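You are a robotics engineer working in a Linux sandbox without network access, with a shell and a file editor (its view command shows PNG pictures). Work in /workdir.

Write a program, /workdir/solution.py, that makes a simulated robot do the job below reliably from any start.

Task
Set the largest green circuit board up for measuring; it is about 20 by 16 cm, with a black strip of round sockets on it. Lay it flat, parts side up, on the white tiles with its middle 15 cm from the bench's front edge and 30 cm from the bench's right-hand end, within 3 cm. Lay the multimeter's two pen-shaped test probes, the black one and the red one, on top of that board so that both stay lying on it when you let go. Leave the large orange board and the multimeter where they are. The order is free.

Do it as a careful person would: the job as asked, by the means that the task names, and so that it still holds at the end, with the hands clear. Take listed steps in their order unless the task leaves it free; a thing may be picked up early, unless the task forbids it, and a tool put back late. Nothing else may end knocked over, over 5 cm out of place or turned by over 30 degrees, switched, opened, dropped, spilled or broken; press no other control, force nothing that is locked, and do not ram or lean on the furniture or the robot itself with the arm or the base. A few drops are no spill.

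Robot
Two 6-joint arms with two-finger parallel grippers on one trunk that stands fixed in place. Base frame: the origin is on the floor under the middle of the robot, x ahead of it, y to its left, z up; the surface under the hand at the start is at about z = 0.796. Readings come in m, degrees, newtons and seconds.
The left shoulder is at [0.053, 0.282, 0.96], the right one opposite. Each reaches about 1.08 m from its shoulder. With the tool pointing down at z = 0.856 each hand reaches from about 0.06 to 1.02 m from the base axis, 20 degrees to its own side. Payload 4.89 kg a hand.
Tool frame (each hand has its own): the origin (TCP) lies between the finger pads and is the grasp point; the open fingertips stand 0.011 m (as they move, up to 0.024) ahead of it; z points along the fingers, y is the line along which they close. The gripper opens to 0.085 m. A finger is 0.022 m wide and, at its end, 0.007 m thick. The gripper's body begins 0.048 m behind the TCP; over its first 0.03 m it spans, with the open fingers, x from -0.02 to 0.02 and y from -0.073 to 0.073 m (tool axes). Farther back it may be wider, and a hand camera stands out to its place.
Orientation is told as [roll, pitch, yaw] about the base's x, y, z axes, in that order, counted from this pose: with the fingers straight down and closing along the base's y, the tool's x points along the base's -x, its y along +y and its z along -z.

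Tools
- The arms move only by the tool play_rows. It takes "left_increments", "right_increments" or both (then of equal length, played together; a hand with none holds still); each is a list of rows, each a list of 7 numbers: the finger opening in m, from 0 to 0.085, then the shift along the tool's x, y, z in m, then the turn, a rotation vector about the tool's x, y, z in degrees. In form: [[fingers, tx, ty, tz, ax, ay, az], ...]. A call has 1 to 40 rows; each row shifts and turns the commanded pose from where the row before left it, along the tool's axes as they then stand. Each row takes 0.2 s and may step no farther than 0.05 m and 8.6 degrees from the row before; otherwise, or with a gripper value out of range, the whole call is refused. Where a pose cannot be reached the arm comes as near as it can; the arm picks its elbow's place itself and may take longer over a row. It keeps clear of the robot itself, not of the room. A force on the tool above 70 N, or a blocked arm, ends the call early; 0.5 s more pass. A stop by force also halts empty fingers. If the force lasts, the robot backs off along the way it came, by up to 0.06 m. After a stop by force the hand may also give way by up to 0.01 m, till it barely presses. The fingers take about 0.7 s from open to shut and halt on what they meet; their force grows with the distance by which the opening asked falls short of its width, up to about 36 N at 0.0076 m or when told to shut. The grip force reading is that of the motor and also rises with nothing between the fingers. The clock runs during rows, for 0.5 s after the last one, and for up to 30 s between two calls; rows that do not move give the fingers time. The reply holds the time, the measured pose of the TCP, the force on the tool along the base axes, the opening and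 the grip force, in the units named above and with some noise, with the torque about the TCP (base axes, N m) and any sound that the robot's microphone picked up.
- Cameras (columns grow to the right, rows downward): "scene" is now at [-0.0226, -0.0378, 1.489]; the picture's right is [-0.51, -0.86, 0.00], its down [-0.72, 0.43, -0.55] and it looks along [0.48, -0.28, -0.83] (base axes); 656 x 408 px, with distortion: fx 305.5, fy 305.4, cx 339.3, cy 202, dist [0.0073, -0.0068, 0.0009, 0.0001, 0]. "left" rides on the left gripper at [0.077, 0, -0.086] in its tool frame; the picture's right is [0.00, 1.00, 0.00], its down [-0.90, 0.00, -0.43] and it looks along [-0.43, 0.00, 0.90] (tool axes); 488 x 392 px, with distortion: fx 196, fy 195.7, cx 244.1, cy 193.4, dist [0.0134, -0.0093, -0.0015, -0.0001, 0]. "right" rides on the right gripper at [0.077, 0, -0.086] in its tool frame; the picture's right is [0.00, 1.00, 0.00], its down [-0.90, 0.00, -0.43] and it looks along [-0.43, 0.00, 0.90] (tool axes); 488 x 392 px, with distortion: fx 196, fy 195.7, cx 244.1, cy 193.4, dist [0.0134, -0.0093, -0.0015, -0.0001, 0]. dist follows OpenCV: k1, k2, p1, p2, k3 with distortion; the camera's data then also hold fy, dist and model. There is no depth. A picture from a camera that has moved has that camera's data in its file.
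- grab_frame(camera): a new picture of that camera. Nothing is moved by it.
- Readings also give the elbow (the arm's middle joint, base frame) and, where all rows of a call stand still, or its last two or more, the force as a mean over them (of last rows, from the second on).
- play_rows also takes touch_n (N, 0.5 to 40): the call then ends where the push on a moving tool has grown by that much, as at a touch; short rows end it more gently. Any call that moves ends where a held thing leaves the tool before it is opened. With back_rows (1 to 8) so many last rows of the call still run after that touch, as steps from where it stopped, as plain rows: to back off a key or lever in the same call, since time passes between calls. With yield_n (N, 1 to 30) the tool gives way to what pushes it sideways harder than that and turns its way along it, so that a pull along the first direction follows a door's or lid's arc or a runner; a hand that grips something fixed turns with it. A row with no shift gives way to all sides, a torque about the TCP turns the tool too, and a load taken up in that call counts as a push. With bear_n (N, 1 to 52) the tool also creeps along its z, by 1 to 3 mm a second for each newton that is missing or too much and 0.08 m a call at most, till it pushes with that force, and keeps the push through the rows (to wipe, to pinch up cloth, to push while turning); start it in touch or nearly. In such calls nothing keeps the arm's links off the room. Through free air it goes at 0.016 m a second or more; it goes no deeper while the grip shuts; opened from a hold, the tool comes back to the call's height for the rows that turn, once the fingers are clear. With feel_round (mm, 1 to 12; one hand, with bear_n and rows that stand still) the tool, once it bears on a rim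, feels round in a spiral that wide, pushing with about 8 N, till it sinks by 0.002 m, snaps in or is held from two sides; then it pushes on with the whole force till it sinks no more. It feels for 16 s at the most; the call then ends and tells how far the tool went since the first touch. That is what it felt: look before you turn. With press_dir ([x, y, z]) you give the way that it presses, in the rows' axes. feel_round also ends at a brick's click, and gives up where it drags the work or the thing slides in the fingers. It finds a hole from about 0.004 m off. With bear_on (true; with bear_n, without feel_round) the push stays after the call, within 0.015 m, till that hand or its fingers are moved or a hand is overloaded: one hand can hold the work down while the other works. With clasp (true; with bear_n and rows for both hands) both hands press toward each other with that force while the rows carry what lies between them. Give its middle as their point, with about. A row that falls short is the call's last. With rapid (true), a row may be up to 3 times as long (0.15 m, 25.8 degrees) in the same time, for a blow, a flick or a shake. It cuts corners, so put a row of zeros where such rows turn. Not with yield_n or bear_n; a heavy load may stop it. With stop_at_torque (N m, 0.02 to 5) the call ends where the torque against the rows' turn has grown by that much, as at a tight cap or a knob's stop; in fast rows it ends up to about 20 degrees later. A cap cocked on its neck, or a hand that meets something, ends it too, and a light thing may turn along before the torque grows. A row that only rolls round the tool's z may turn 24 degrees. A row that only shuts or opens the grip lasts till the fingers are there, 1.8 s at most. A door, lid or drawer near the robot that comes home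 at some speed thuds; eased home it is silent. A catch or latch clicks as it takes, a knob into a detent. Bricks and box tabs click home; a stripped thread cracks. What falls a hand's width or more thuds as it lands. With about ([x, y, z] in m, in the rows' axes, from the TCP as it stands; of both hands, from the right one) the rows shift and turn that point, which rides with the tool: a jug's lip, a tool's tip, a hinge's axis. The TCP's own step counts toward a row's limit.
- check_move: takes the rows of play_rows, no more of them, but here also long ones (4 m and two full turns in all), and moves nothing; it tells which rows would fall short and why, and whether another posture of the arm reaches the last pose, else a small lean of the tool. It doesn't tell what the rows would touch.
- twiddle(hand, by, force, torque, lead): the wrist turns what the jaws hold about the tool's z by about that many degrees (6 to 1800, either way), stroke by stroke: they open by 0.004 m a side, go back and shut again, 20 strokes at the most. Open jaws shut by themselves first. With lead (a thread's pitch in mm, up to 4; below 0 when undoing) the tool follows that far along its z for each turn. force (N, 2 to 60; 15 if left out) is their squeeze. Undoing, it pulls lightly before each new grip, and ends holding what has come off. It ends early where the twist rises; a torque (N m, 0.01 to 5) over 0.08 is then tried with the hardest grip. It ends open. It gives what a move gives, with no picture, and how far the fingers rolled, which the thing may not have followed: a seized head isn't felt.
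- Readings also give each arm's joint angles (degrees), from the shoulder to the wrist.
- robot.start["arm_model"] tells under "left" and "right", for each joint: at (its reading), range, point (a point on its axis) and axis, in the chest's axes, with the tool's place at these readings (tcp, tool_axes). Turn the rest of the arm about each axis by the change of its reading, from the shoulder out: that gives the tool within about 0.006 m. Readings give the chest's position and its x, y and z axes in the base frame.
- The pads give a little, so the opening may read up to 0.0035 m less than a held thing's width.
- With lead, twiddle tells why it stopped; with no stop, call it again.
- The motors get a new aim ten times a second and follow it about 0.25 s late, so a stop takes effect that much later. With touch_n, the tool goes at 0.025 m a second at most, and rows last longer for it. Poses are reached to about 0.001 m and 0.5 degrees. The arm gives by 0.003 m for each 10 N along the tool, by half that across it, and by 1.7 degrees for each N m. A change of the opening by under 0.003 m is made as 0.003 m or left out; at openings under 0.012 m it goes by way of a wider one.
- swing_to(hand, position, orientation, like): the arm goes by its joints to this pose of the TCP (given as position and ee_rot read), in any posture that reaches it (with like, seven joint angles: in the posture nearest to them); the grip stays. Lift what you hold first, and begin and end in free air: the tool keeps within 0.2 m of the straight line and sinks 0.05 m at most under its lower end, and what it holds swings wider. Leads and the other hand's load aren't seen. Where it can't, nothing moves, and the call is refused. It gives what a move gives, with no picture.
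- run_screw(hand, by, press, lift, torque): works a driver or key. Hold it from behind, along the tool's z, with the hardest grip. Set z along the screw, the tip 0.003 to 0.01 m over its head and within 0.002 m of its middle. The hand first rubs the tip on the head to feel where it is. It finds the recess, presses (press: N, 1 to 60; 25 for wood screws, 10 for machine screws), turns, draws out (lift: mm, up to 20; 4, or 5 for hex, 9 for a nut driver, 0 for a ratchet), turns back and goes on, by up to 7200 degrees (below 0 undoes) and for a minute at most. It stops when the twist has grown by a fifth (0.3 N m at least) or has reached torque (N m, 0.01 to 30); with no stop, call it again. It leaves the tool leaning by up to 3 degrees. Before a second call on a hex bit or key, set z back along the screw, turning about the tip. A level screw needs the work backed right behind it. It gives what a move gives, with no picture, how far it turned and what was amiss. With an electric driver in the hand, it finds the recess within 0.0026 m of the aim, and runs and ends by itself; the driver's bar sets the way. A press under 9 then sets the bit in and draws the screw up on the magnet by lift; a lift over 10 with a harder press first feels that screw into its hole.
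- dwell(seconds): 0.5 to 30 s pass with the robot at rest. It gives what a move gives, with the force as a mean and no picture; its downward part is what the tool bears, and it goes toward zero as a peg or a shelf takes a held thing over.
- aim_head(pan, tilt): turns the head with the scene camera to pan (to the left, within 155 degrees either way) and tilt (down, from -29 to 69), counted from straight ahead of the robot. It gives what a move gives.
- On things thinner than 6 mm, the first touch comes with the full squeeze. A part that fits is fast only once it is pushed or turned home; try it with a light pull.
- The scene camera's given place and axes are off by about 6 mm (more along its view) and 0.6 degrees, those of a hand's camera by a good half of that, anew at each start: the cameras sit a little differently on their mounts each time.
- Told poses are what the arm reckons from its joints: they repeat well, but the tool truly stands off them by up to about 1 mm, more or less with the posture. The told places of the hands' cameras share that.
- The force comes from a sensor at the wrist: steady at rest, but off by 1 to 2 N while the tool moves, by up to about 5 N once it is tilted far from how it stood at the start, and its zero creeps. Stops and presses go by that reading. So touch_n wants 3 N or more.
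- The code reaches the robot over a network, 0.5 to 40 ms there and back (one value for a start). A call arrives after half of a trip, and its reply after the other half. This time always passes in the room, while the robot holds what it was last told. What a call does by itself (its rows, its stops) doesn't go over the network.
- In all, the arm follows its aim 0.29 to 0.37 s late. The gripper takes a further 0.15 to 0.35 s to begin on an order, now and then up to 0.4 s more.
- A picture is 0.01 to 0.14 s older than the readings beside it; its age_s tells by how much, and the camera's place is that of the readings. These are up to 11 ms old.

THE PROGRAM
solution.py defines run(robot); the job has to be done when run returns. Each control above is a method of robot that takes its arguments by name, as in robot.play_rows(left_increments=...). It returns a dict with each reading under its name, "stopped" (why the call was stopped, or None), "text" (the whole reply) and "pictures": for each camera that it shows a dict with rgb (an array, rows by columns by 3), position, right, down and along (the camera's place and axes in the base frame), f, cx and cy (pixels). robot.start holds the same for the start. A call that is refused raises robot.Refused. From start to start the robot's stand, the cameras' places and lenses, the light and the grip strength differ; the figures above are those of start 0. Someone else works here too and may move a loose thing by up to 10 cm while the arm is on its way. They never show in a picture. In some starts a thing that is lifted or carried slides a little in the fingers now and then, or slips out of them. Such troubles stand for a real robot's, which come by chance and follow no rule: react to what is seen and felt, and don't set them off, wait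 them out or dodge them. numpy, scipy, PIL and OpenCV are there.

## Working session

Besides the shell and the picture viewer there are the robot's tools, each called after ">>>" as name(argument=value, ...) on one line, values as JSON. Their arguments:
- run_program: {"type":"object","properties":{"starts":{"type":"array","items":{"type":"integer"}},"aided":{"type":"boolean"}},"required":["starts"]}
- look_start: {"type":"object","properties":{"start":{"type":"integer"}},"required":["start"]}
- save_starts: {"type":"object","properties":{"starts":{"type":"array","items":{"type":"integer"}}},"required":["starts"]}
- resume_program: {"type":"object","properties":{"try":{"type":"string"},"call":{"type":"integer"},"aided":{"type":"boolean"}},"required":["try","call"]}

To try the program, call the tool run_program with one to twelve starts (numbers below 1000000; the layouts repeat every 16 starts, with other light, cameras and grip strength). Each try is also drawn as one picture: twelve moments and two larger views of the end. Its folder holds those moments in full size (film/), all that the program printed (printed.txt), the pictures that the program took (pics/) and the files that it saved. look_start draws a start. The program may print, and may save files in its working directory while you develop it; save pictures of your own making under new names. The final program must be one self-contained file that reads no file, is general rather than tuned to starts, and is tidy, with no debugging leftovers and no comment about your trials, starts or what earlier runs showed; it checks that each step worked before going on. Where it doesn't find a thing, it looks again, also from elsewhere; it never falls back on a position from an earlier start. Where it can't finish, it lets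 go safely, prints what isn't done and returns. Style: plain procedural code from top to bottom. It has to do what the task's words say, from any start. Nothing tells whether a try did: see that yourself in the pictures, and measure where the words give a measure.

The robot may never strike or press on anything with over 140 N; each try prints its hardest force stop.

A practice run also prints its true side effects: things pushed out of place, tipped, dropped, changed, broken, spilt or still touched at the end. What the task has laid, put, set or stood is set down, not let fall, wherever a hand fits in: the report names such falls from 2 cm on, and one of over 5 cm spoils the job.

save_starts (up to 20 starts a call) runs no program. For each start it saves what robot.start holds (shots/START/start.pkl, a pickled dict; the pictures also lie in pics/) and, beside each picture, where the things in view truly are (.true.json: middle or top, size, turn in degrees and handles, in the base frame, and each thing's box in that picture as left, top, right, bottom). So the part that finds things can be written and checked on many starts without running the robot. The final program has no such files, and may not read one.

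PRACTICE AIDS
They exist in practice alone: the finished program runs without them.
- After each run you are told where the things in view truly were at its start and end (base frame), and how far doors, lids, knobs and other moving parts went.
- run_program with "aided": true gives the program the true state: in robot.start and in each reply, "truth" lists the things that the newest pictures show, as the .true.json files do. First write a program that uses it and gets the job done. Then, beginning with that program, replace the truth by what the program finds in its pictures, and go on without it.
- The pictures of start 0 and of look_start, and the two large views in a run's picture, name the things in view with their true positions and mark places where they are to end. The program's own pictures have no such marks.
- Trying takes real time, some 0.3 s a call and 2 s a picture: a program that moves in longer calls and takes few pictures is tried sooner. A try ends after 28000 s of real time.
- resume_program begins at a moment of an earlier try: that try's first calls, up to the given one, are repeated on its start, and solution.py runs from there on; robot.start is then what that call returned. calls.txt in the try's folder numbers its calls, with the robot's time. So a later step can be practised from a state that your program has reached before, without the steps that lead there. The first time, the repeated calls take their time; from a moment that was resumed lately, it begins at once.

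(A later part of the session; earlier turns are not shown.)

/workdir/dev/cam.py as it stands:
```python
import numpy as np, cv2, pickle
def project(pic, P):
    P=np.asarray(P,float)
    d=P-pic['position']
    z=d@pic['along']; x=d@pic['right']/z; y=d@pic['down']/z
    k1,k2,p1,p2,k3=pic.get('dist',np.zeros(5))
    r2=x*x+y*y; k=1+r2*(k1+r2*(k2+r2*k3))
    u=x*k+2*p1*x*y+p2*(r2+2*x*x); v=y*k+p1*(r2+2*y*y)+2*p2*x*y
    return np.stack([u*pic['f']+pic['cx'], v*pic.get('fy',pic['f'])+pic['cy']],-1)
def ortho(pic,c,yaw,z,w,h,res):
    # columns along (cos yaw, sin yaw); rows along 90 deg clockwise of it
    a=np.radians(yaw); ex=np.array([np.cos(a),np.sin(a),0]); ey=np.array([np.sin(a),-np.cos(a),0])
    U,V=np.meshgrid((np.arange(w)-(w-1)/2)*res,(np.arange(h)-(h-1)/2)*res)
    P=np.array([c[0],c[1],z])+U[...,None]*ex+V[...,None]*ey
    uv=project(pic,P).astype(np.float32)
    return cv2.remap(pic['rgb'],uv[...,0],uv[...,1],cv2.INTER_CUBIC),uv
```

View /tmp/z.png

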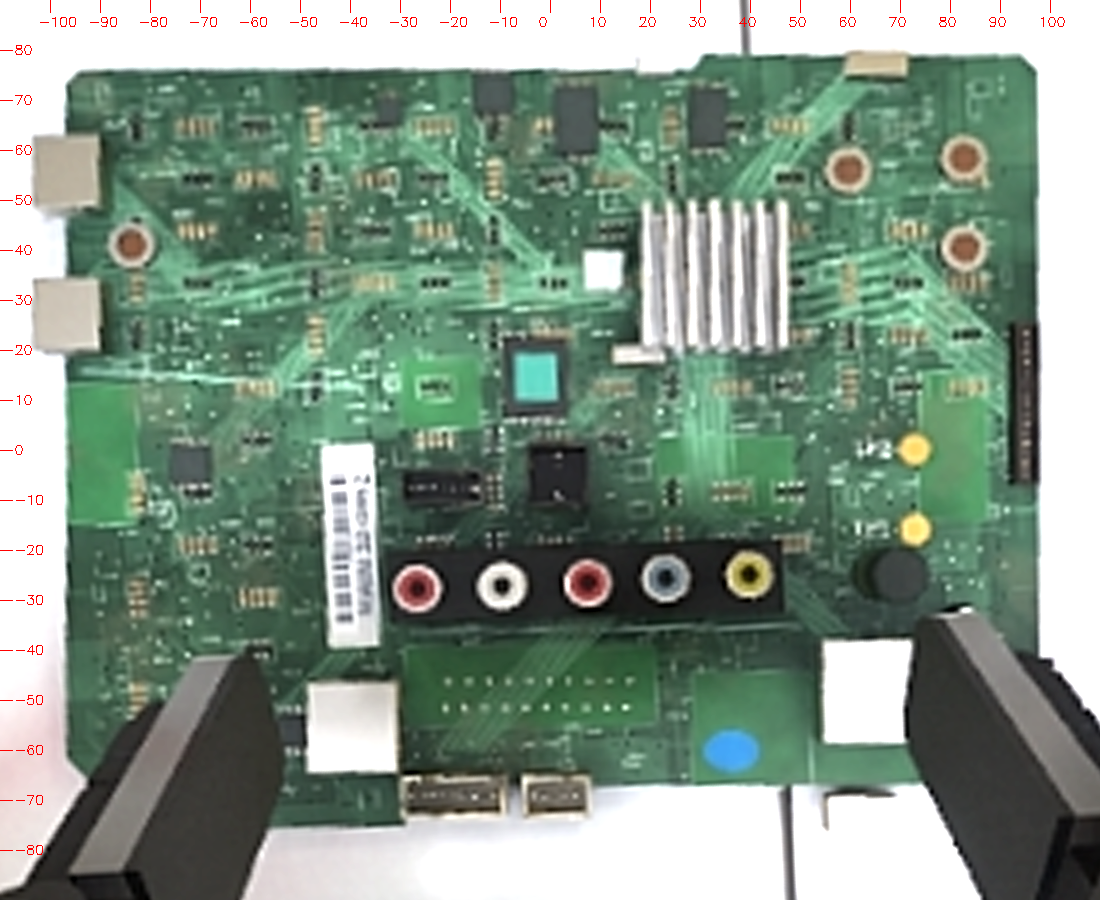

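```bash
cd /workdir; cat > dev/motion.py <<'E'
import pickle
import cv2
import numpy as np
from scipy.spatial.transform import Rotation

BENCH_Z = 0.796
UP = np.array([0.0, 0.0, 1.0])
DOWNWARD = np.diag([-1.0, 1.0, -1.0])
OPEN = 0.085
state = {}


def turn(axis, degrees):
    return Rotation.from_rotvec(np.radians(degrees) * np.asarray(axis, float)).as_matrix()


def tool_pose(hand):
    now = state["now"]
    R = Rotation.from_euler("xyz", now[hand + "_ee_rot"], degrees=True).as_matrix() @ DOWNWARD
    return np.array(now[hand + "_position"], float), R


def joints(hand):
    return np.array(state["now"][hand + "_joint angles"], float)


def forward(hand, q):
    model = state["model"][hand]
    R, t = np.array(state["now"]["chest axes"], float).T, np.array(state["now"]["chest position"], float)
    axes, points = [], []
    for axis, point, angle in zip(model["axis"], model["point"], q - model["at"]):
        axes.append(R @ axis)
        points.append(R @ point + t)
        step = turn(axis, angle)
        t, R = t + R @ (point - step @ point), R @ step
    p = R @ model["tcp"] + t
    return p, R @ np.array(model["tool_axes"]).T, np.vstack([np.cross(axes, p - points).T, np.array(axes).T])


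def solve(hand, p, R):
    low, high = np.array(state["model"][hand]["range"], float).T
    low[3], low[6], high[6] = 14.0, -720.0, 720.0
    q = joints(hand)
    for _ in range(50):
        p_now, R_now, J = forward(hand, q)
        error = np.r_[p - p_now, Rotation.from_matrix(R @ R_now.T).as_rotvec()]
        if np.abs(error).max() < 3e-4:
            q[6] = (q[6] + 180.0) % 360.0 - 180.0
            return q if abs(q[6]) < 172.0 else None
        step = np.degrees(J.T @ np.linalg.solve(J @ J.T + 1e-4 * np.eye(6), error))
        q = np.clip(q + step * min(1.0, 20.0 / np.abs(step).max()), low, high)
    return None


def play(robot, hand, poses, **options):
    rows = []
    p0, R0 = tool_pose(hand)
    for p, R in poses:
        spin = np.degrees(Rotation.from_matrix(R0.T @ R).as_rotvec())
        rows.append([float(v) for v in (state["gap"][hand], *(R0.T @ (p - p0)), *spin)])
        p0, R0 = p, R
    for i in range(0, len(rows), 40):
        state["now"] = robot.play_rows(**{hand + "_increments": rows[i:i + 40]}, **options)
        if state["now"]["stopped"]:
            return False
    return True


def glide(robot, hand, p, R=None, step=0.02, **options):
    p0, R0 = tool_pose(hand)
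    spin = np.zeros(3) if R is None else Rotation.from_matrix(R0.T @ R).as_rotvec()
    n = int(np.ceil(max(1e-6, np.linalg.norm(p - p0) / step, np.degrees(np.linalg.norm(spin)) / 4.0)))
    poses = [(p0 + (p - p0) * s, R0 @ Rotation.from_rotvec(spin * s).as_matrix()) for s in np.arange(1, n + 1) / n]
    return play(robot, hand, poses, **options)


def travel(robot, hand, p, R):
    q0, q1 = joints(hand), solve(hand, p, R)
    if q1 is None:
        return False
    p0, _ = tool_pose(hand)
    slack = p0 - forward(hand, q0)[0]
    n = int(np.ceil(max(1e-6, np.linalg.norm(p - p0) / 0.03, np.linalg.norm(q1 - q0) / 6.0)))
    while True:
        poses = [tool_pose(hand)]
        for s in np.arange(1, n + 1) / n:
            p_s, R_s, _ = forward(hand, q0 + (q1 - q0) * s)
            p_s = p_s + slack * (1 - s)
            p_s[2] = max(p_s[2], p0[2] + (p[2] - p0[2]) * s)
            poses.append((p_s, R_s))
        if all(np.linalg.norm(b[0] - a[0]) < 0.045 and Rotation.from_matrix(a[1].T @ b[1]).magnitude() < np.radians(8.0)
               for a, b in zip(poses, poses[1:])):
            return play(robot, hand, poses[1:])
        n += 2


def set_fingers(robot, hand, gap):
    state["gap"][hand] = gap
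    play(robot, hand, [tool_pose(hand)])
    return state["now"][hand + "_finger_gap"]
E
cat dev/motion.py > solution.py; cat >> solution.py <<'E'

LOG = []
def truth(r):
    t = r["truth"]
    return {x["name"]: x for x in (t["things"] if isinstance(t, dict) else t)}
TT = {}
def tell(robot, cam, name):
    r = robot.grab_frame(camera=cam)
    T = truth(r)
    now = {k: v for k, v in state["now"].items() if k not in ("pictures", "truth")}
    pickle.dump((r["pictures"][cam], T, now), open(name + ".pkl", "wb"))
    for n, t in T.items():
        if n in TT and "centre" in t and "yaw" in t and (np.linalg.norm(np.array(t["centre"]) - TT[n]["centre"]) > 0.004):
            LOG.append(f"{name} t={now['time_s']} {n} {TT[n]['centre']} {TT[n]['yaw']} -> {t['centre']} {t['yaw']} tilt {t.get('tilt')}")
    TT.update(T)
    open("log.txt", "w").write("\n".join(LOG) + "\n")
    return TT

def lean(pitch, yaw=0):
    return turn(UP, yaw) @ turn([0, 1, 0], -pitch) @ turn(UP, 180) @ DOWNWARD

def bframe():
    t = TT["green main board"]
    return np.array(t["centre"]) - [0, 0, 0.0078], turn(UP, t["yaw"])

def run(robot):
    state.update(now=robot.start, model=robot.start["arm_model"], gap={"left": OPEN, "right": OPEN})
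    TT.update(truth(robot.start))
    top = TT["tiled bench"]["top"]
    goal = np.array([top[0] - 0.288, top[1] - 0.44, BENCH_Z])
    A = np.array
    travel(robot, "right", A([0.50, -0.30, 1.05]), DOWNWARD); tell(robot, "right", "r0")
    travel(robot, "right", A([0.55, -0.20, 0.95]), DOWNWARD); tell(robot, "right", "r1")
    travel(robot, "right", A([0.50, -0.52, 1.05]), DOWNWARD); tell(robot, "right", "r2")
    h = "left"
    travel(robot, h, A([0.55, 0.10, 0.95]), lean(30)); tell(robot, h, "cal")
    travel(robot, h, A([0.68, 0.02, 1.05]), lean(30)); tell(robot, h, "over")
    for k in range(3):
        o, B = bframe(); Rs = B @ turn(UP, 2.3); s = o + B @ [0.0066, -0.026, 0]
        R = lean(30, TT["green main board"]["yaw"] + 92.3)
        if not travel(robot, h, s - 0.04 * Rs[:, 1] + 0.08 * UP, R): LOG.append("unreachable"); tell(robot, h, "x"); return
        tell(robot, h, f"near{k}")
        if np.linalg.norm(bframe()[0] - o) > 0.003: continue
        glide(robot, h, s + 0.042 * UP, R); tell(robot, h, f"hover{k}")
        if np.linalg.norm(bframe()[0] - o) > 0.003: continue
        glide(robot, h, s + 0.022 * UP, R, step=0.01)
        glide(robot, h, s + 0.008 * UP, R, step=0.001, touch_n=3); tell(robot, h, f"down{k}")
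        LOG.append(f"touch {tool_pose(h)[0] - s}")
        glide(robot, h, tool_pose(h)[0] + 0.005 * UP, R)
        LOG.append(f"gap {set_fingers(robot, h, 0.0)} {state['now']['left_finger_force']}")
        p = tool_pose(h)[0]
        glide(robot, h, p + 0.012 * UP, R, step=0.004); tell(robot, h, f"lift{k}")
        glide(robot, h, p + [-0.18, 0, 0.012], R); tell(robot, h, f"carry{k}")
        g = goal + (p - o) + [0, 0, 0.03]
        glide(robot, h, g, R); tell(robot, h, f"above{k}")
        LOG.append(f"gap {state['now']['left_finger_gap']} {state['now']['stopped']}")
        if state["now"]["left_finger_gap"] < 0.06:
            set_fingers(robot, h, OPEN); glide(robot, h, g + 0.1 * UP); tell(robot, h, f"lost{k}"); continue
        glide(robot, h, g - 0.022 * UP, R, step=0.008)
        glide(robot, h, g - 0.04 * UP, R, step=0.001, touch_n=3)
        set_fingers(robot, h, OPEN)
        glide(robot, h, g + [-0.04, 0, 0.08], R); tell(robot, h, f"placed{k}")
        break
    for c, u, v in [("black", -0.02, 0.015), ("red", -0.03, 0.039)]:
        n = c + " test probe"
        for k in range(3):
            t = TT[n]; a = turn(UP, t["yaw"])[:, 0]
            g = A(t["centre"]) - 0.012 * a
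            R = turn(UP, t["yaw"] - 180) @ DOWNWARD
            state["gap"][h] = 0.021
            travel(robot, h, g + 0.10 * UP, R); tell(robot, h, f"{c}_near{k}")
            if np.linalg.norm(A(TT[n]["centre"]) - t["centre"]) > 0.003: continue
            glide(robot, h, g + 0.048 * UP, R); tell(robot, h, f"{c}_hover{k}")
            if np.linalg.norm(A(TT[n]["centre"]) - t["centre"]) > 0.003: continue
            glide(robot, h, g + 0.025 * UP, R, step=0.012)
            glide(robot, h, g + 0.008 * UP, R, step=0.001, touch_n=3)
            glide(robot, h, tool_pose(h)[0] + 0.0012 * UP, R)
            LOG.append(f"gap {set_fingers(robot, h, 0.0)}")
            p = tool_pose(h)[0]
            glide(robot, h, p + 0.03 * UP, R, step=0.01); tell(robot, h, f"{c}_lift{k}")
            o, B = bframe(); q = o + B @ [u, v, 0]; q[2] = p[2]
            R = turn(UP, TT["green main board"]["yaw"]) @ DOWNWARD
            glide(robot, h, q + 0.03 * UP, R); tell(robot, h, f"{c}_above{k}")
            LOG.append(f"gap {state['now']['left_finger_gap']} {state['now']['stopped']}")
            if state["now"]["left_finger_gap"] < 0.004:
                glide(robot, h, q + 0.1 * UP); tell(robot, h, f"{c}_lost{k}"); continue
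            glide(robot, h, q + 0.009 * UP, R, step=0.01)
            glide(robot, h, q - 0.006 * UP, R, step=0.001, touch_n=3)
            LOG.append(f"touch {tool_pose(h)[0] - q}")
            set_fingers(robot, h, 0.016)
            glide(robot, h, q + 0.08 * UP, R, step=0.012); tell(robot, h, f"{c}_placed{k}")
            break
    state["gap"][h] = OPEN
    travel(robot, h, goal + [-0.07, 0, 0.12], lean(30)); tell(robot, h, "end")
E
```

```text
(no output)
```

>>> run_program(starts=[0,2,3,6,7,9], aided=true)

```text
start 0: the program ran to its end; ended at 81 s after 66 calls; force stops 0; side effects: none; picture: runs/007_start0/film.png
truly, at the start (base frame, m): green main board middle [0.95, -0.02, 0.834], turned -93.0 degrees; tiled bench top [0.838, 0.305, 0.796], turned -90.0 degrees; black test probe middle [0.683, 0.051, 0.802], turned 91.0 degrees; red test probe middle [0.719, 0.036, 0.802], turned 87.0 degrees; black test lead middle [0.688, -0.258, 0.799]; blue test lead middle [0.715, -0.263, 0.799]; cream power strip middle [0.859, 0.353, 0.813], turned -147.0 degrees; blue rag middle [0.779, 0.48, 0.81], its own corners [[0.81, 0.542, 0.797], [0.895, 0.424, 0.817], [0.792, 0.455, 0.834], [0.676, 0.586, 0.8]], 27% lying open; multimeter range dial middle [0.813, -0.353, 0.838], turned to 0.0 degrees (shut -120.0, open 80.0); soldering iron cord middle [0.723, 0.502, 0.805]; soldering iron plug middle [0.912, 0.383, 0.823], turned -147.0 degrees; multimeter zero knob middle [0.837, -0.396, 0.838], turned to -60.0 degrees (shut -90.0, open 90.0); green multimeter middle [0.851, -0.37, 0.819], turned -96.0 degrees; small hammer middle [0.974, 0.301, 0.804], turned -89.0 degrees; solder spool middle [0.921, -0.196, 0.822], turned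 -65.0 degrees; desoldering pump plunger middle [0.939, -0.311, 0.817], slid to -0.0 (shut 0.0, open 0.085)
truly, at the end (base frame, m): green main board middle [0.549, -0.133, 0.805], turned -92.0 degrees; black test probe middle [0.564, -0.103, 0.805], turned 86.0 degrees; red test probe middle [0.59, -0.093, 0.807], turned 87.0 degrees; black test lead middle [0.671, -0.308, 0.799]; blue test lead middle [0.694, -0.305, 0.8]; multimeter range dial middle [0.813, -0.353, 0.838], turned to 0.0 degrees (shut -120.0, open 80.0); multimeter zero knob middle [0.837, -0.396, 0.838], turned to -60.0 degrees (shut -90.0, open 90.0); phone middle [0.578, -0.888, 0.849], turned -31.0 degrees; green multimeter middle [0.851, -0.37, 0.819], turned -96.0 degrees
truly, parts that move: multimeter range dial turns from -120 (shut) to 80 (open) degrees: 0 at the start, 0 to 0 on the way, 0 at the end; multimeter zero knob turns from -90 (shut) to 90 (open) degrees: -60 at the start, -60 to -60 on the way, -60 at the end; desoldering pump plunger slides from 0 (shut) to 85 (open) mm: -0 at the start, -0 to -0 on the way, -0 at the end; round remote key slides from 0 (shut) to 1 (open) mm: -0 at the start, -0 to -0 on the way, -0 at the end; red long-nose pliers handle turns from 0 (shut) to 18 (open) degrees: 18 at the start, 18 to 18 on the way, 18 at the end; blue remote key slides from 0 (shut) to 1 (open) mm: -0 at the start, -0 to -0 on the way, -0 at the end; yellow remote key slides from 0 (shut) to 1 (open) mm: -0 at the start, -0 to -0 on the way, -0 at the end; green remote key slides from 0 (shut) to 1 (open) mm: -0 at the start, -0 to -0 on the way, -0 at the end

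start 2: the program ran to its end; ended at 111 s after 84 calls; force stops 0; side effects: none; picture: runs/007_start2/film.png
truly, at the start (base frame, m): green main board middle [0.95, 0.03, 0.834], turned -93.0 degrees; tiled bench top [0.838, 0.355, 0.796], turned -90.0 degrees; black test probe middle [0.683, 0.101, 0.802], turned 91.0 degrees; red test probe middle [0.719, 0.086, 0.802], turned 87.0 degrees; black test lead middle [0.688, -0.208, 0.799]; multimeter range dial middle [0.813, -0.303, 0.838], turned to 0.0 degrees (shut -120.0, open 80.0); blue test lead middle [0.715, -0.213, 0.799]; multimeter zero knob middle [0.837, -0.346, 0.838], turned to -60.0 degrees (shut -90.0, open 90.0); green multimeter middle [0.851, -0.32, 0.819], turned -96.0 degrees; desoldering pump plunger middle [0.939, -0.261, 0.817], slid to -0.0 (shut 0.0, open 0.085); solder spool middle [0.921, -0.146, 0.822], turned -65.0 degrees; cream power strip middle [0.859, 0.403, 0.813], turned -147.0 degrees; black and yellow screwdriver middle [1.008, -0.193, 0.811], turned -3.0 degrees
truly, at the end (base frame, m): green main board middle [0.55, -0.086, 0.805], turned -93.0 degrees; black test probe middle [0.564, -0.054, 0.805], turned 88.0 degrees; red test probe middle [0.593, -0.041, 0.806], turned 85.0 degrees; black test lead middle [0.671, -0.259, 0.799]; blue test lead middle [0.694, -0.253, 0.801]; phone middle [0.578, -0.838, 0.849], turned -31.0 degrees; multimeter range dial middle [0.813, -0.303, 0.838], turned to 0.0 degrees (shut -120.0, open 80.0); multimeter zero knob middle [0.837, -0.346, 0.838], turned to -60.0 degrees (shut -90.0, open 90.0); green multimeter middle [0.851, -0.32, 0.819], turned -96.0 degrees
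truly, parts that move: multimeter range dial turns from -120 (shut) to 80 (open) degrees: 0 at the start, 0 to 0 on the way, 0 at the end; multimeter zero knob turns from -90 (shut) to 90 (open) degrees: -60 at the start, -60 to -60 on the way, -60 at the end; desoldering pump plunger slides from 0 (shut) to 85 (open) mm: -0 at the start, -0 to -0 on the way, -0 at the end; multimeter needle turns from -3 (shut) to 96 (open) degrees: -0 at the start, -0 to -0 on the way, -0 at the end; round remote key slides from 0 (shut) to 1 (open) mm: -0 at the start, -0 to -0 on the way, -0 at the end; red long-nose pliers handle turns from 0 (shut) to 18 (open) degrees: 18 at the start, 18 to 18 on the way, 18 at the end; blue remote key slides from 0 (shut) to 1 (open) mm: -0 at the start, -0 to -0 on the way, -0 at the end; yellow remote key slides from 0 (shut) to 1 (open) mm: -0 at the start, -0 to -0 on the way, -0 at the end

start 3: the program ran to its end; ended at 83 s after 66 calls; force stops 0; side effects: none; picture: runs/007_start3/film.png
truly, at the start (base frame, m): green main board middle [0.95, -0.02, 0.834], turned -93.0 degrees; tiled bench top [0.838, 0.305, 0.796], turned -90.0 degrees; black test probe middle [0.683, 0.051, 0.802], turned 91.0 degrees; red test probe middle [0.719, 0.036, 0.802], turned 87.0 degrees; black test lead middle [0.688, -0.258, 0.799]; blue test lead middle [0.715, -0.263, 0.799]; multimeter range dial middle [0.813, -0.353, 0.838], turned to 0.0 degrees (shut -120.0, open 80.0); multimeter zero knob middle [0.837, -0.396, 0.838], turned to -60.0 degrees (shut -90.0, open 90.0); green multimeter middle [0.851, -0.37, 0.819], turned -96.0 degrees; cream power strip middle [0.859, 0.353, 0.813], turned -147.0 degrees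; solder spool middle [0.921, -0.196, 0.822], turned -65.0 degrees; blue rag middle [0.779, 0.48, 0.81], its own corners [[0.81, 0.542, 0.797], [0.895, 0.424, 0.817], [0.792, 0.455, 0.834], [0.676, 0.586, 0.8]], 27% lying open; soldering iron plug middle [0.912, 0.383, 0.823], turned -147.0 degrees; soldering iron cord middle [0.723, 0.502, 0.805]; desoldering pump plunger middle [0.939, -0.311, 0.817], slid to -0.0 (shut 0.0, open 0.085); black and yellow screwdriver middle [1.008, -0.243, 0.811], turned -3.0 degrees
truly, at the end (base frame, m): green main board middle [0.551, -0.133, 0.805], turned -92.0 degrees; black test probe middle [0.566, -0.099, 0.805], turned 88.0 degrees; red test probe middle [0.591, -0.092, 0.807], turned 89.0 degrees; black test lead middle [0.671, -0.308, 0.799]; blue test lead middle [0.695, -0.305, 0.8]; multimeter range dial middle [0.813, -0.353, 0.838], turned to 0.0 degrees (shut -120.0, open 80.0); multimeter zero knob middle [0.837, -0.396, 0.838], turned to -60.0 degrees (shut -90.0, open 90.0); phone middle [0.578, -0.888, 0.849], turned -31.0 degrees; green multimeter middle [0.851, -0.37, 0.819], turned -96.0 degrees
truly, parts that move: multimeter range dial turns from -120 (shut) to 80 (open) degrees: 0 at the start, 0 to 0 on the way, 0 at the end; multimeter zero knob turns from -90 (shut) to 90 (open) degrees: -60 at the start, -60 to -60 on the way, -60 at the end; desoldering pump plunger slides from 0 (shut) to 85 (open) mm: -0 at the start, -0 to -0 on the way, -0 at the end; round remote key slides from 0 (shut) to 1 (open) mm: -0 at the start, -0 to -0 on the way, -0 at the end; red long-nose pliers handle turns from 0 (shut) to 18 (open) degrees: 18 at the start, 18 to 18 on the way, 18 at the end; blue remote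 key slides from 0 (shut) to 1 (open) mm: -0 at the start, -0 to -0 on the way, -0 at the end; yellow remote key slides from 0 (shut) to 1 (open) mm: -0 at the start, -0 to -0 on the way, -0 at the end; green remote key slides from 0 (shut) to 1 (open) mm: -0 at the start, -0 to -0 on the way, -0 at the end

start 6: the program ran to its end; ended at 86 s after 66 calls; force stops 0; side effects: none; picture: runs/007_start6/film.png
truly, at the start (base frame, m): green main board middle [0.95, -0.02, 0.834], turned -93.0 degrees; tiled bench top [0.838, 0.305, 0.796], turned -90.0 degrees; black test probe middle [0.683, 0.051, 0.802], turned 91.0 degrees; red test probe middle [0.719, 0.036, 0.802], turned 87.0 degrees; soldering iron cord middle [0.723, 0.502, 0.805]; blue rag middle [0.779, 0.48, 0.81], its own corners [[0.81, 0.542, 0.797], [0.895, 0.424, 0.817], [0.792, 0.455, 0.834], [0.676, 0.586, 0.8]], 27% lying open; cream power strip middle [0.859, 0.353, 0.813], turned -147.0 degrees; black test lead middle [0.688, -0.258, 0.799]; soldering iron plug middle [0.912, 0.383, 0.823], turned -147.0 degrees; blue test lead middle [0.715, -0.263, 0.799]; multimeter range dial middle [0.813, -0.353, 0.838], turned to 0.0 degrees (shut -120.0, open 80.0); teal soldering iron middle [0.869, 0.6, 0.815], turned 0.0 degrees; small hammer middle [0.974, 0.301, 0.804], turned -89.0 degrees; soldering iron rest top [0.875, 0.6, 0.799], turned -90.0 degrees
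truly, at the end (base frame, m): green main board middle [0.551, -0.134, 0.805], turned -93.0 degrees; black test probe middle [0.567, -0.103, 0.805], turned 86.0 degrees; red test probe middle [0.592, -0.095, 0.807], turned 88.0 degrees; black test lead middle [0.671, -0.309, 0.799]; blue test lead middle [0.695, -0.306, 0.8]; multimeter range dial middle [0.813, -0.353, 0.838], turned to 0.0 degrees (shut -120.0, open 80.0); multimeter zero knob middle [0.837, -0.396, 0.838], turned to -60.0 degrees (shut -90.0, open 90.0); phone middle [0.578, -0.888, 0.849], turned -31.0 degrees; green multimeter middle [0.851, -0.37, 0.819], turned -96.0 degrees
truly, parts that move: multimeter range dial turns from -120 (shut) to 80 (open) degrees: 0 at the start, 0 to 0 on the way, 0 at the end; multimeter zero knob turns from -90 (shut) to 90 (open) degrees: -60 at the start, -60 to -60 on the way, -60 at the end; desoldering pump plunger slides from 0 (shut) to 85 (open) mm: -0 at the start, -0 to -0 on the way, -0 at the end; round remote key slides from 0 (shut) to 1 (open) mm: -0 at the start, -0 to -0 on the way, -0 at the end; red long-nose pliers handle turns from 0 (shut) to 18 (open) degrees: 18 at the start, 18 to 18 on the way, 18 at the end; blue remote key slides from 0 (shut) to 1 (open) mm: -0 at the start, -0 to -0 on the way, -0 at the end; yellow remote key slides from 0 (shut) to 1 (open) mm: -0 at the start, -0 to -0 on the way, -0 at the end; green remote key slides from 0 (shut) to 1 (open) mm: -0 at the start, -0 to -0 on the way, -0 at the end

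start 7: the program ran to its end; ended at 84 s after 66 calls; force stops 0; side effects: none; picture: runs/007_start7/film.png
truly, at the start (base frame, m): green main board middle [1.0, 0.03, 0.834], turned -93.0 degrees; tiled bench top [0.888, 0.355, 0.796], turned -90.0 degrees; black test probe middle [0.733, 0.101, 0.802], turned 91.0 degrees; red test probe middle [0.769, 0.086, 0.802], turned 87.0 degrees; black test lead middle [0.738, -0.208, 0.799]; blue test lead middle [0.765, -0.213, 0.799]; cream power strip middle [0.909, 0.403, 0.813], turned -147.0 degrees; soldering iron cord middle [0.773, 0.552, 0.805]; blue rag middle [0.829, 0.53, 0.81], its own corners [[0.86, 0.592, 0.797], [0.945, 0.474, 0.817], [0.842, 0.505, 0.834], [0.726, 0.636, 0.8]], 27% lying open; multimeter range dial middle [0.863, -0.303, 0.838], turned to 0.0 degrees (shut -120.0, open 80.0)
truly, at the end (base frame, m): green main board middle [0.601, -0.085, 0.805], turned -93.0 degrees; tiled bench top [0.888, 0.355, 0.796], turned -90.0 degrees; black test probe middle [0.616, -0.054, 0.805], turned 86.0 degrees; red test probe middle [0.645, -0.046, 0.807], turned 84.0 degrees; black test lead middle [0.721, -0.259, 0.799]; blue test lead middle [0.726, -0.27, 0.804]; phone middle [0.628, -0.838, 0.849], turned -31.0 degrees; multimeter range dial middle [0.863, -0.303, 0.838], turned to 0.0 degrees (shut -120.0, open 80.0)
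truly, parts that move: multimeter range dial turns from -120 (shut) to 80 (open) degrees: 0 at the start, 0 to 0 on the way, 0 at the end; multimeter zero knob turns from -90 (shut) to 90 (open) degrees: -60 at the start, -60 to -60 on the way, -60 at the end; round remote key slides from 0 (shut) to 1 (open) mm: -0 at the start, -0 to -0 on the way, -0 at the end; red long-nose pliers handle turns from 0 (shut) to 18 (open) degrees: 18 at the start, 18 to 18 on the way, 18 at the end; blue remote key slides from 0 (shut) to 1 (open) mm: -0 at the start, -0 to -0 on the way, -0 at the end; yellow remote key slides from 0 (shut) to 1 (open) mm: -0 at the start, -0 to -0 on the way, -0 at the end; green remote key slides from 0 (shut) to 1 (open) mm: -0 at the start, -0 to -0 on the way, -0 at the end; desoldering pump plunger slides from 0 (shut) to 85 (open) mm: -0 at the start, -0 to -0 on the way, -0 at the end

start 9: the program ran to its end; ended at 84 s after 66 calls; force stops 0; side effects: none; picture: runs/007_start9/film.png
truly, at the start (base frame, m): green main board middle [0.95, -0.02, 0.834], turned -93.0 degrees; tiled bench top [0.838, 0.305, 0.796], turned -90.0 degrees; black test probe middle [0.683, 0.051, 0.802], turned 91.0 degrees; red test probe middle [0.719, 0.036, 0.802], turned 87.0 degrees; multimeter range dial middle [0.813, -0.353, 0.838], turned to 0.0 degrees (shut -120.0, open 80.0); multimeter zero knob middle [0.837, -0.396, 0.838], turned to -60.0 degrees (shut -90.0, open 90.0); blue test lead middle [0.715, -0.263, 0.799]; black test lead middle [0.688, -0.258, 0.799]; green multimeter middle [0.851, -0.37, 0.819], turned -96.0 degrees; desoldering pump plunger middle [0.939, -0.311, 0.817], slid to -0.0 (shut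 0.0, open 0.085); solder spool middle [0.921, -0.196, 0.822], turned -65.0 degrees; black and yellow screwdriver middle [1.008, -0.243, 0.811], turned -3.0 degrees; red long-nose pliers middle [1.017, -0.263, 0.805], turned -14.0 degrees; orange plastic pick middle [1.019, -0.385, 0.801], turned -114.0 degrees; blue nippers middle [1.037, -0.308, 0.827], turned -113.0 degrees; red long-nose pliers handle middle [1.013, -0.226, 0.805], turned to 18.0 degrees (shut 0.0, open 18.0)
truly, at the end (base frame, m): green main board middle [0.551, -0.134, 0.805], turned -92.0 degrees; black test probe middle [0.567, -0.103, 0.805], turned 86.0 degrees; red test probe middle [0.592, -0.095, 0.807], turned 86.0 degrees; black test lead middle [0.671, -0.309, 0.799]; blue test lead middle [0.694, -0.306, 0.8]; multimeter range dial middle [0.813, -0.353, 0.838], turned to 0.0 degrees (shut -120.0, open 80.0); multimeter zero knob middle [0.837, -0.396, 0.838], turned to -60.0 degrees (shut -90.0, open 90.0); phone middle [0.578, -0.888, 0.849], turned -31.0 degrees; green multimeter middle [0.851, -0.37, 0.819], turned -96.0 degrees
truly, parts that move: multimeter range dial turns from -120 (shut) to 80 (open) degrees: 0 at the start, 0 to 0 on the way, 0 at the end; multimeter zero knob turns from -90 (shut) to 90 (open) degrees: -60 at the start, -60 to -60 on the way, -60 at the end; desoldering pump plunger slides from 0 (shut) to 85 (open) mm: -0 at the start, -0 to -0 on the way, -0 at the end; red long-nose pliers handle turns from 0 (shut) to 18 (open) degrees: 18 at the start, 18 to 18 on the way, 18 at the end; round remote key slides from 0 (shut) to 1 (open) mm: -0 at the start, -0 to -0 on the way, -0 at the end; blue remote key slides from 0 (shut) to 1 (open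) mm: -0 at the start, -0 to -0 on the way, -0 at the end; yellow remote key slides from 0 (shut) to 1 (open) mm: -0 at the start, -0 to -0 on the way, -0 at the end; green remote key slides from 0 (shut) to 1 (open) mm: -0 at the start, -0 to -0 on the way, -0 at the end
```

```bash
cd /workdir; cat runs/007_start2/log.txt; echo; grep -h -E "touch|gap" runs/007_start{0,7}/log.txt; ls runs/007_start2/*.pkl | xargs -n1 basename | tr '\n' ' '
python3 - <<'E'
import sys; sys.path.insert(0,'dev')
from cam import *
rows=[]
for s in (0,2,3,6,7,9):
    ims=[]
    for n in ('r0','r1','r2'):
        p,T,_=pickle.load(open(f'runs/007_start{s}/{n}.pkl','rb'))
        top=T['tiled bench']['top'] if 'tiled bench' in T else top
        o,_=ortho(p,(top[0]-0.4375+0.1,top[1]-0.745+0.08),-90,0.796,240,240,0.0018)
        ims.append(o[...,::-1])
    rows.append(np.hstack(ims))
cv2.imwrite('/tmp/z.png',np.hstack([np.vstack(rows[:3]),np.vstack(rows[3:])]))
E
```

```text
touch [-9.02147852e-05  3.02200671e-05  1.64000000e-02]
gap 0.076 41.9
lift0 t=27.9 green main board [0.95, 0.03, 0.834] -93.0 -> [0.951, 0.031, 0.846] -93.0 tilt 0
carry0 t=29.7 green main board [0.951, 0.031, 0.846] -93.0 -> [0.916, 0.032, 0.834] -93.0 tilt 0
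gap 0.0 None
touch [3.09785215e-04 3.02200671e-05 1.62000000e-02]
gap 0.076 41.9
lift1 t=50.0 green main board [0.916, 0.031, 0.834] -92.0 -> [0.917, 0.034, 0.847] -93.0 tilt 0
carry1 t=52.8 green main board [0.917, 0.034, 0.847] -93.0 -> [0.736, 0.033, 0.846] -92.0 tilt 0
above1 t=55.7 green main board [0.736, 0.033, 0.846] -92.0 -> [0.551, -0.083, 0.834] -92.0 tilt 0
gap 0.076 None
placed1 t=63.0 green main board [0.551, -0.083, 0.834] -92.0 -> [0.55, -0.084, 0.805] -93.0 tilt 0
gap 0.0088
black_lift0 t=76.1 black test probe [0.683, 0.101, 0.802] 91.0 -> [0.683, 0.101, 0.833] 91.0 tilt 2
black_above0 t=78.9 black test probe [0.683, 0.101, 0.833] 91.0 -> [0.568, -0.053, 0.833] 87.0 tilt 2
gap 0.0088 None
touch [-0.00062616  0.00011245  0.0028    ]
black_placed0 t=85.9 black test probe [0.568, -0.053, 0.833] 87.0 -> [0.565, -0.053, 0.805] 88.0 tilt 12
gap 0.0088
red_lift0 t=97.2 red test probe [0.719, 0.086, 0.802] 87.0 -> [0.719, 0.086, 0.832] 87.0 tilt 3
red_above0 t=100.0 red test probe [0.719, 0.086, 0.832] 87.0 -> [0.591, -0.043, 0.833] 87.0 tilt 3
gap 0.0088 None
touch [ 0.00038337 -0.00021778  0.0056    ]
red_placed0 t=106.7 red test probe [0.591, -0.043, 0.833] 87.0 -> [0.593, -0.041, 0.806] 85.0 tilt 18

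touch [0.00030979 0.00013022 0.0171    ]
gap 0.076 35.9
gap 0.076 None
gap 0.0088
gap 0.0088 None
touch [-0.00048885  0.00013568  0.0096    ]
gap 0.0088
gap 0.0088 None
touch [ 7.67728452e-05 -2.20644439e-04  7.40000000e-03]
touch [ 0.00030979 -0.00086978  0.0168    ]
gap 0.0759 22.6
gap 0.0759 None
gap 0.0087
gap 0.0087 None
touch [2.73837854e-04 1.24486486e-05 8.80000000e-03]
gap 0.0087
gap 0.0087 None
touch [ 3.83369457e-04 -1.77837492e-05  6.60000000e-03]
above0.pkl above1.pkl black_above0.pkl black_hover0.pkl black_lift0.pkl black_near0.pkl black_placed0.pkl cal.pkl carry0.pkl carry1.pkl down0.pkl down1.pkl end.pkl hover0.pkl hover1.pkl lift0.pkl lift1.pkl lost0.pkl near0.pkl near1.pkl over.pkl placed1.pkl r0.pkl r1.pkl r2.pkl red_above0.pkl red_hover0.pkl red_lift0.pkl red_near0.pkl red_placed0.pkl 
```

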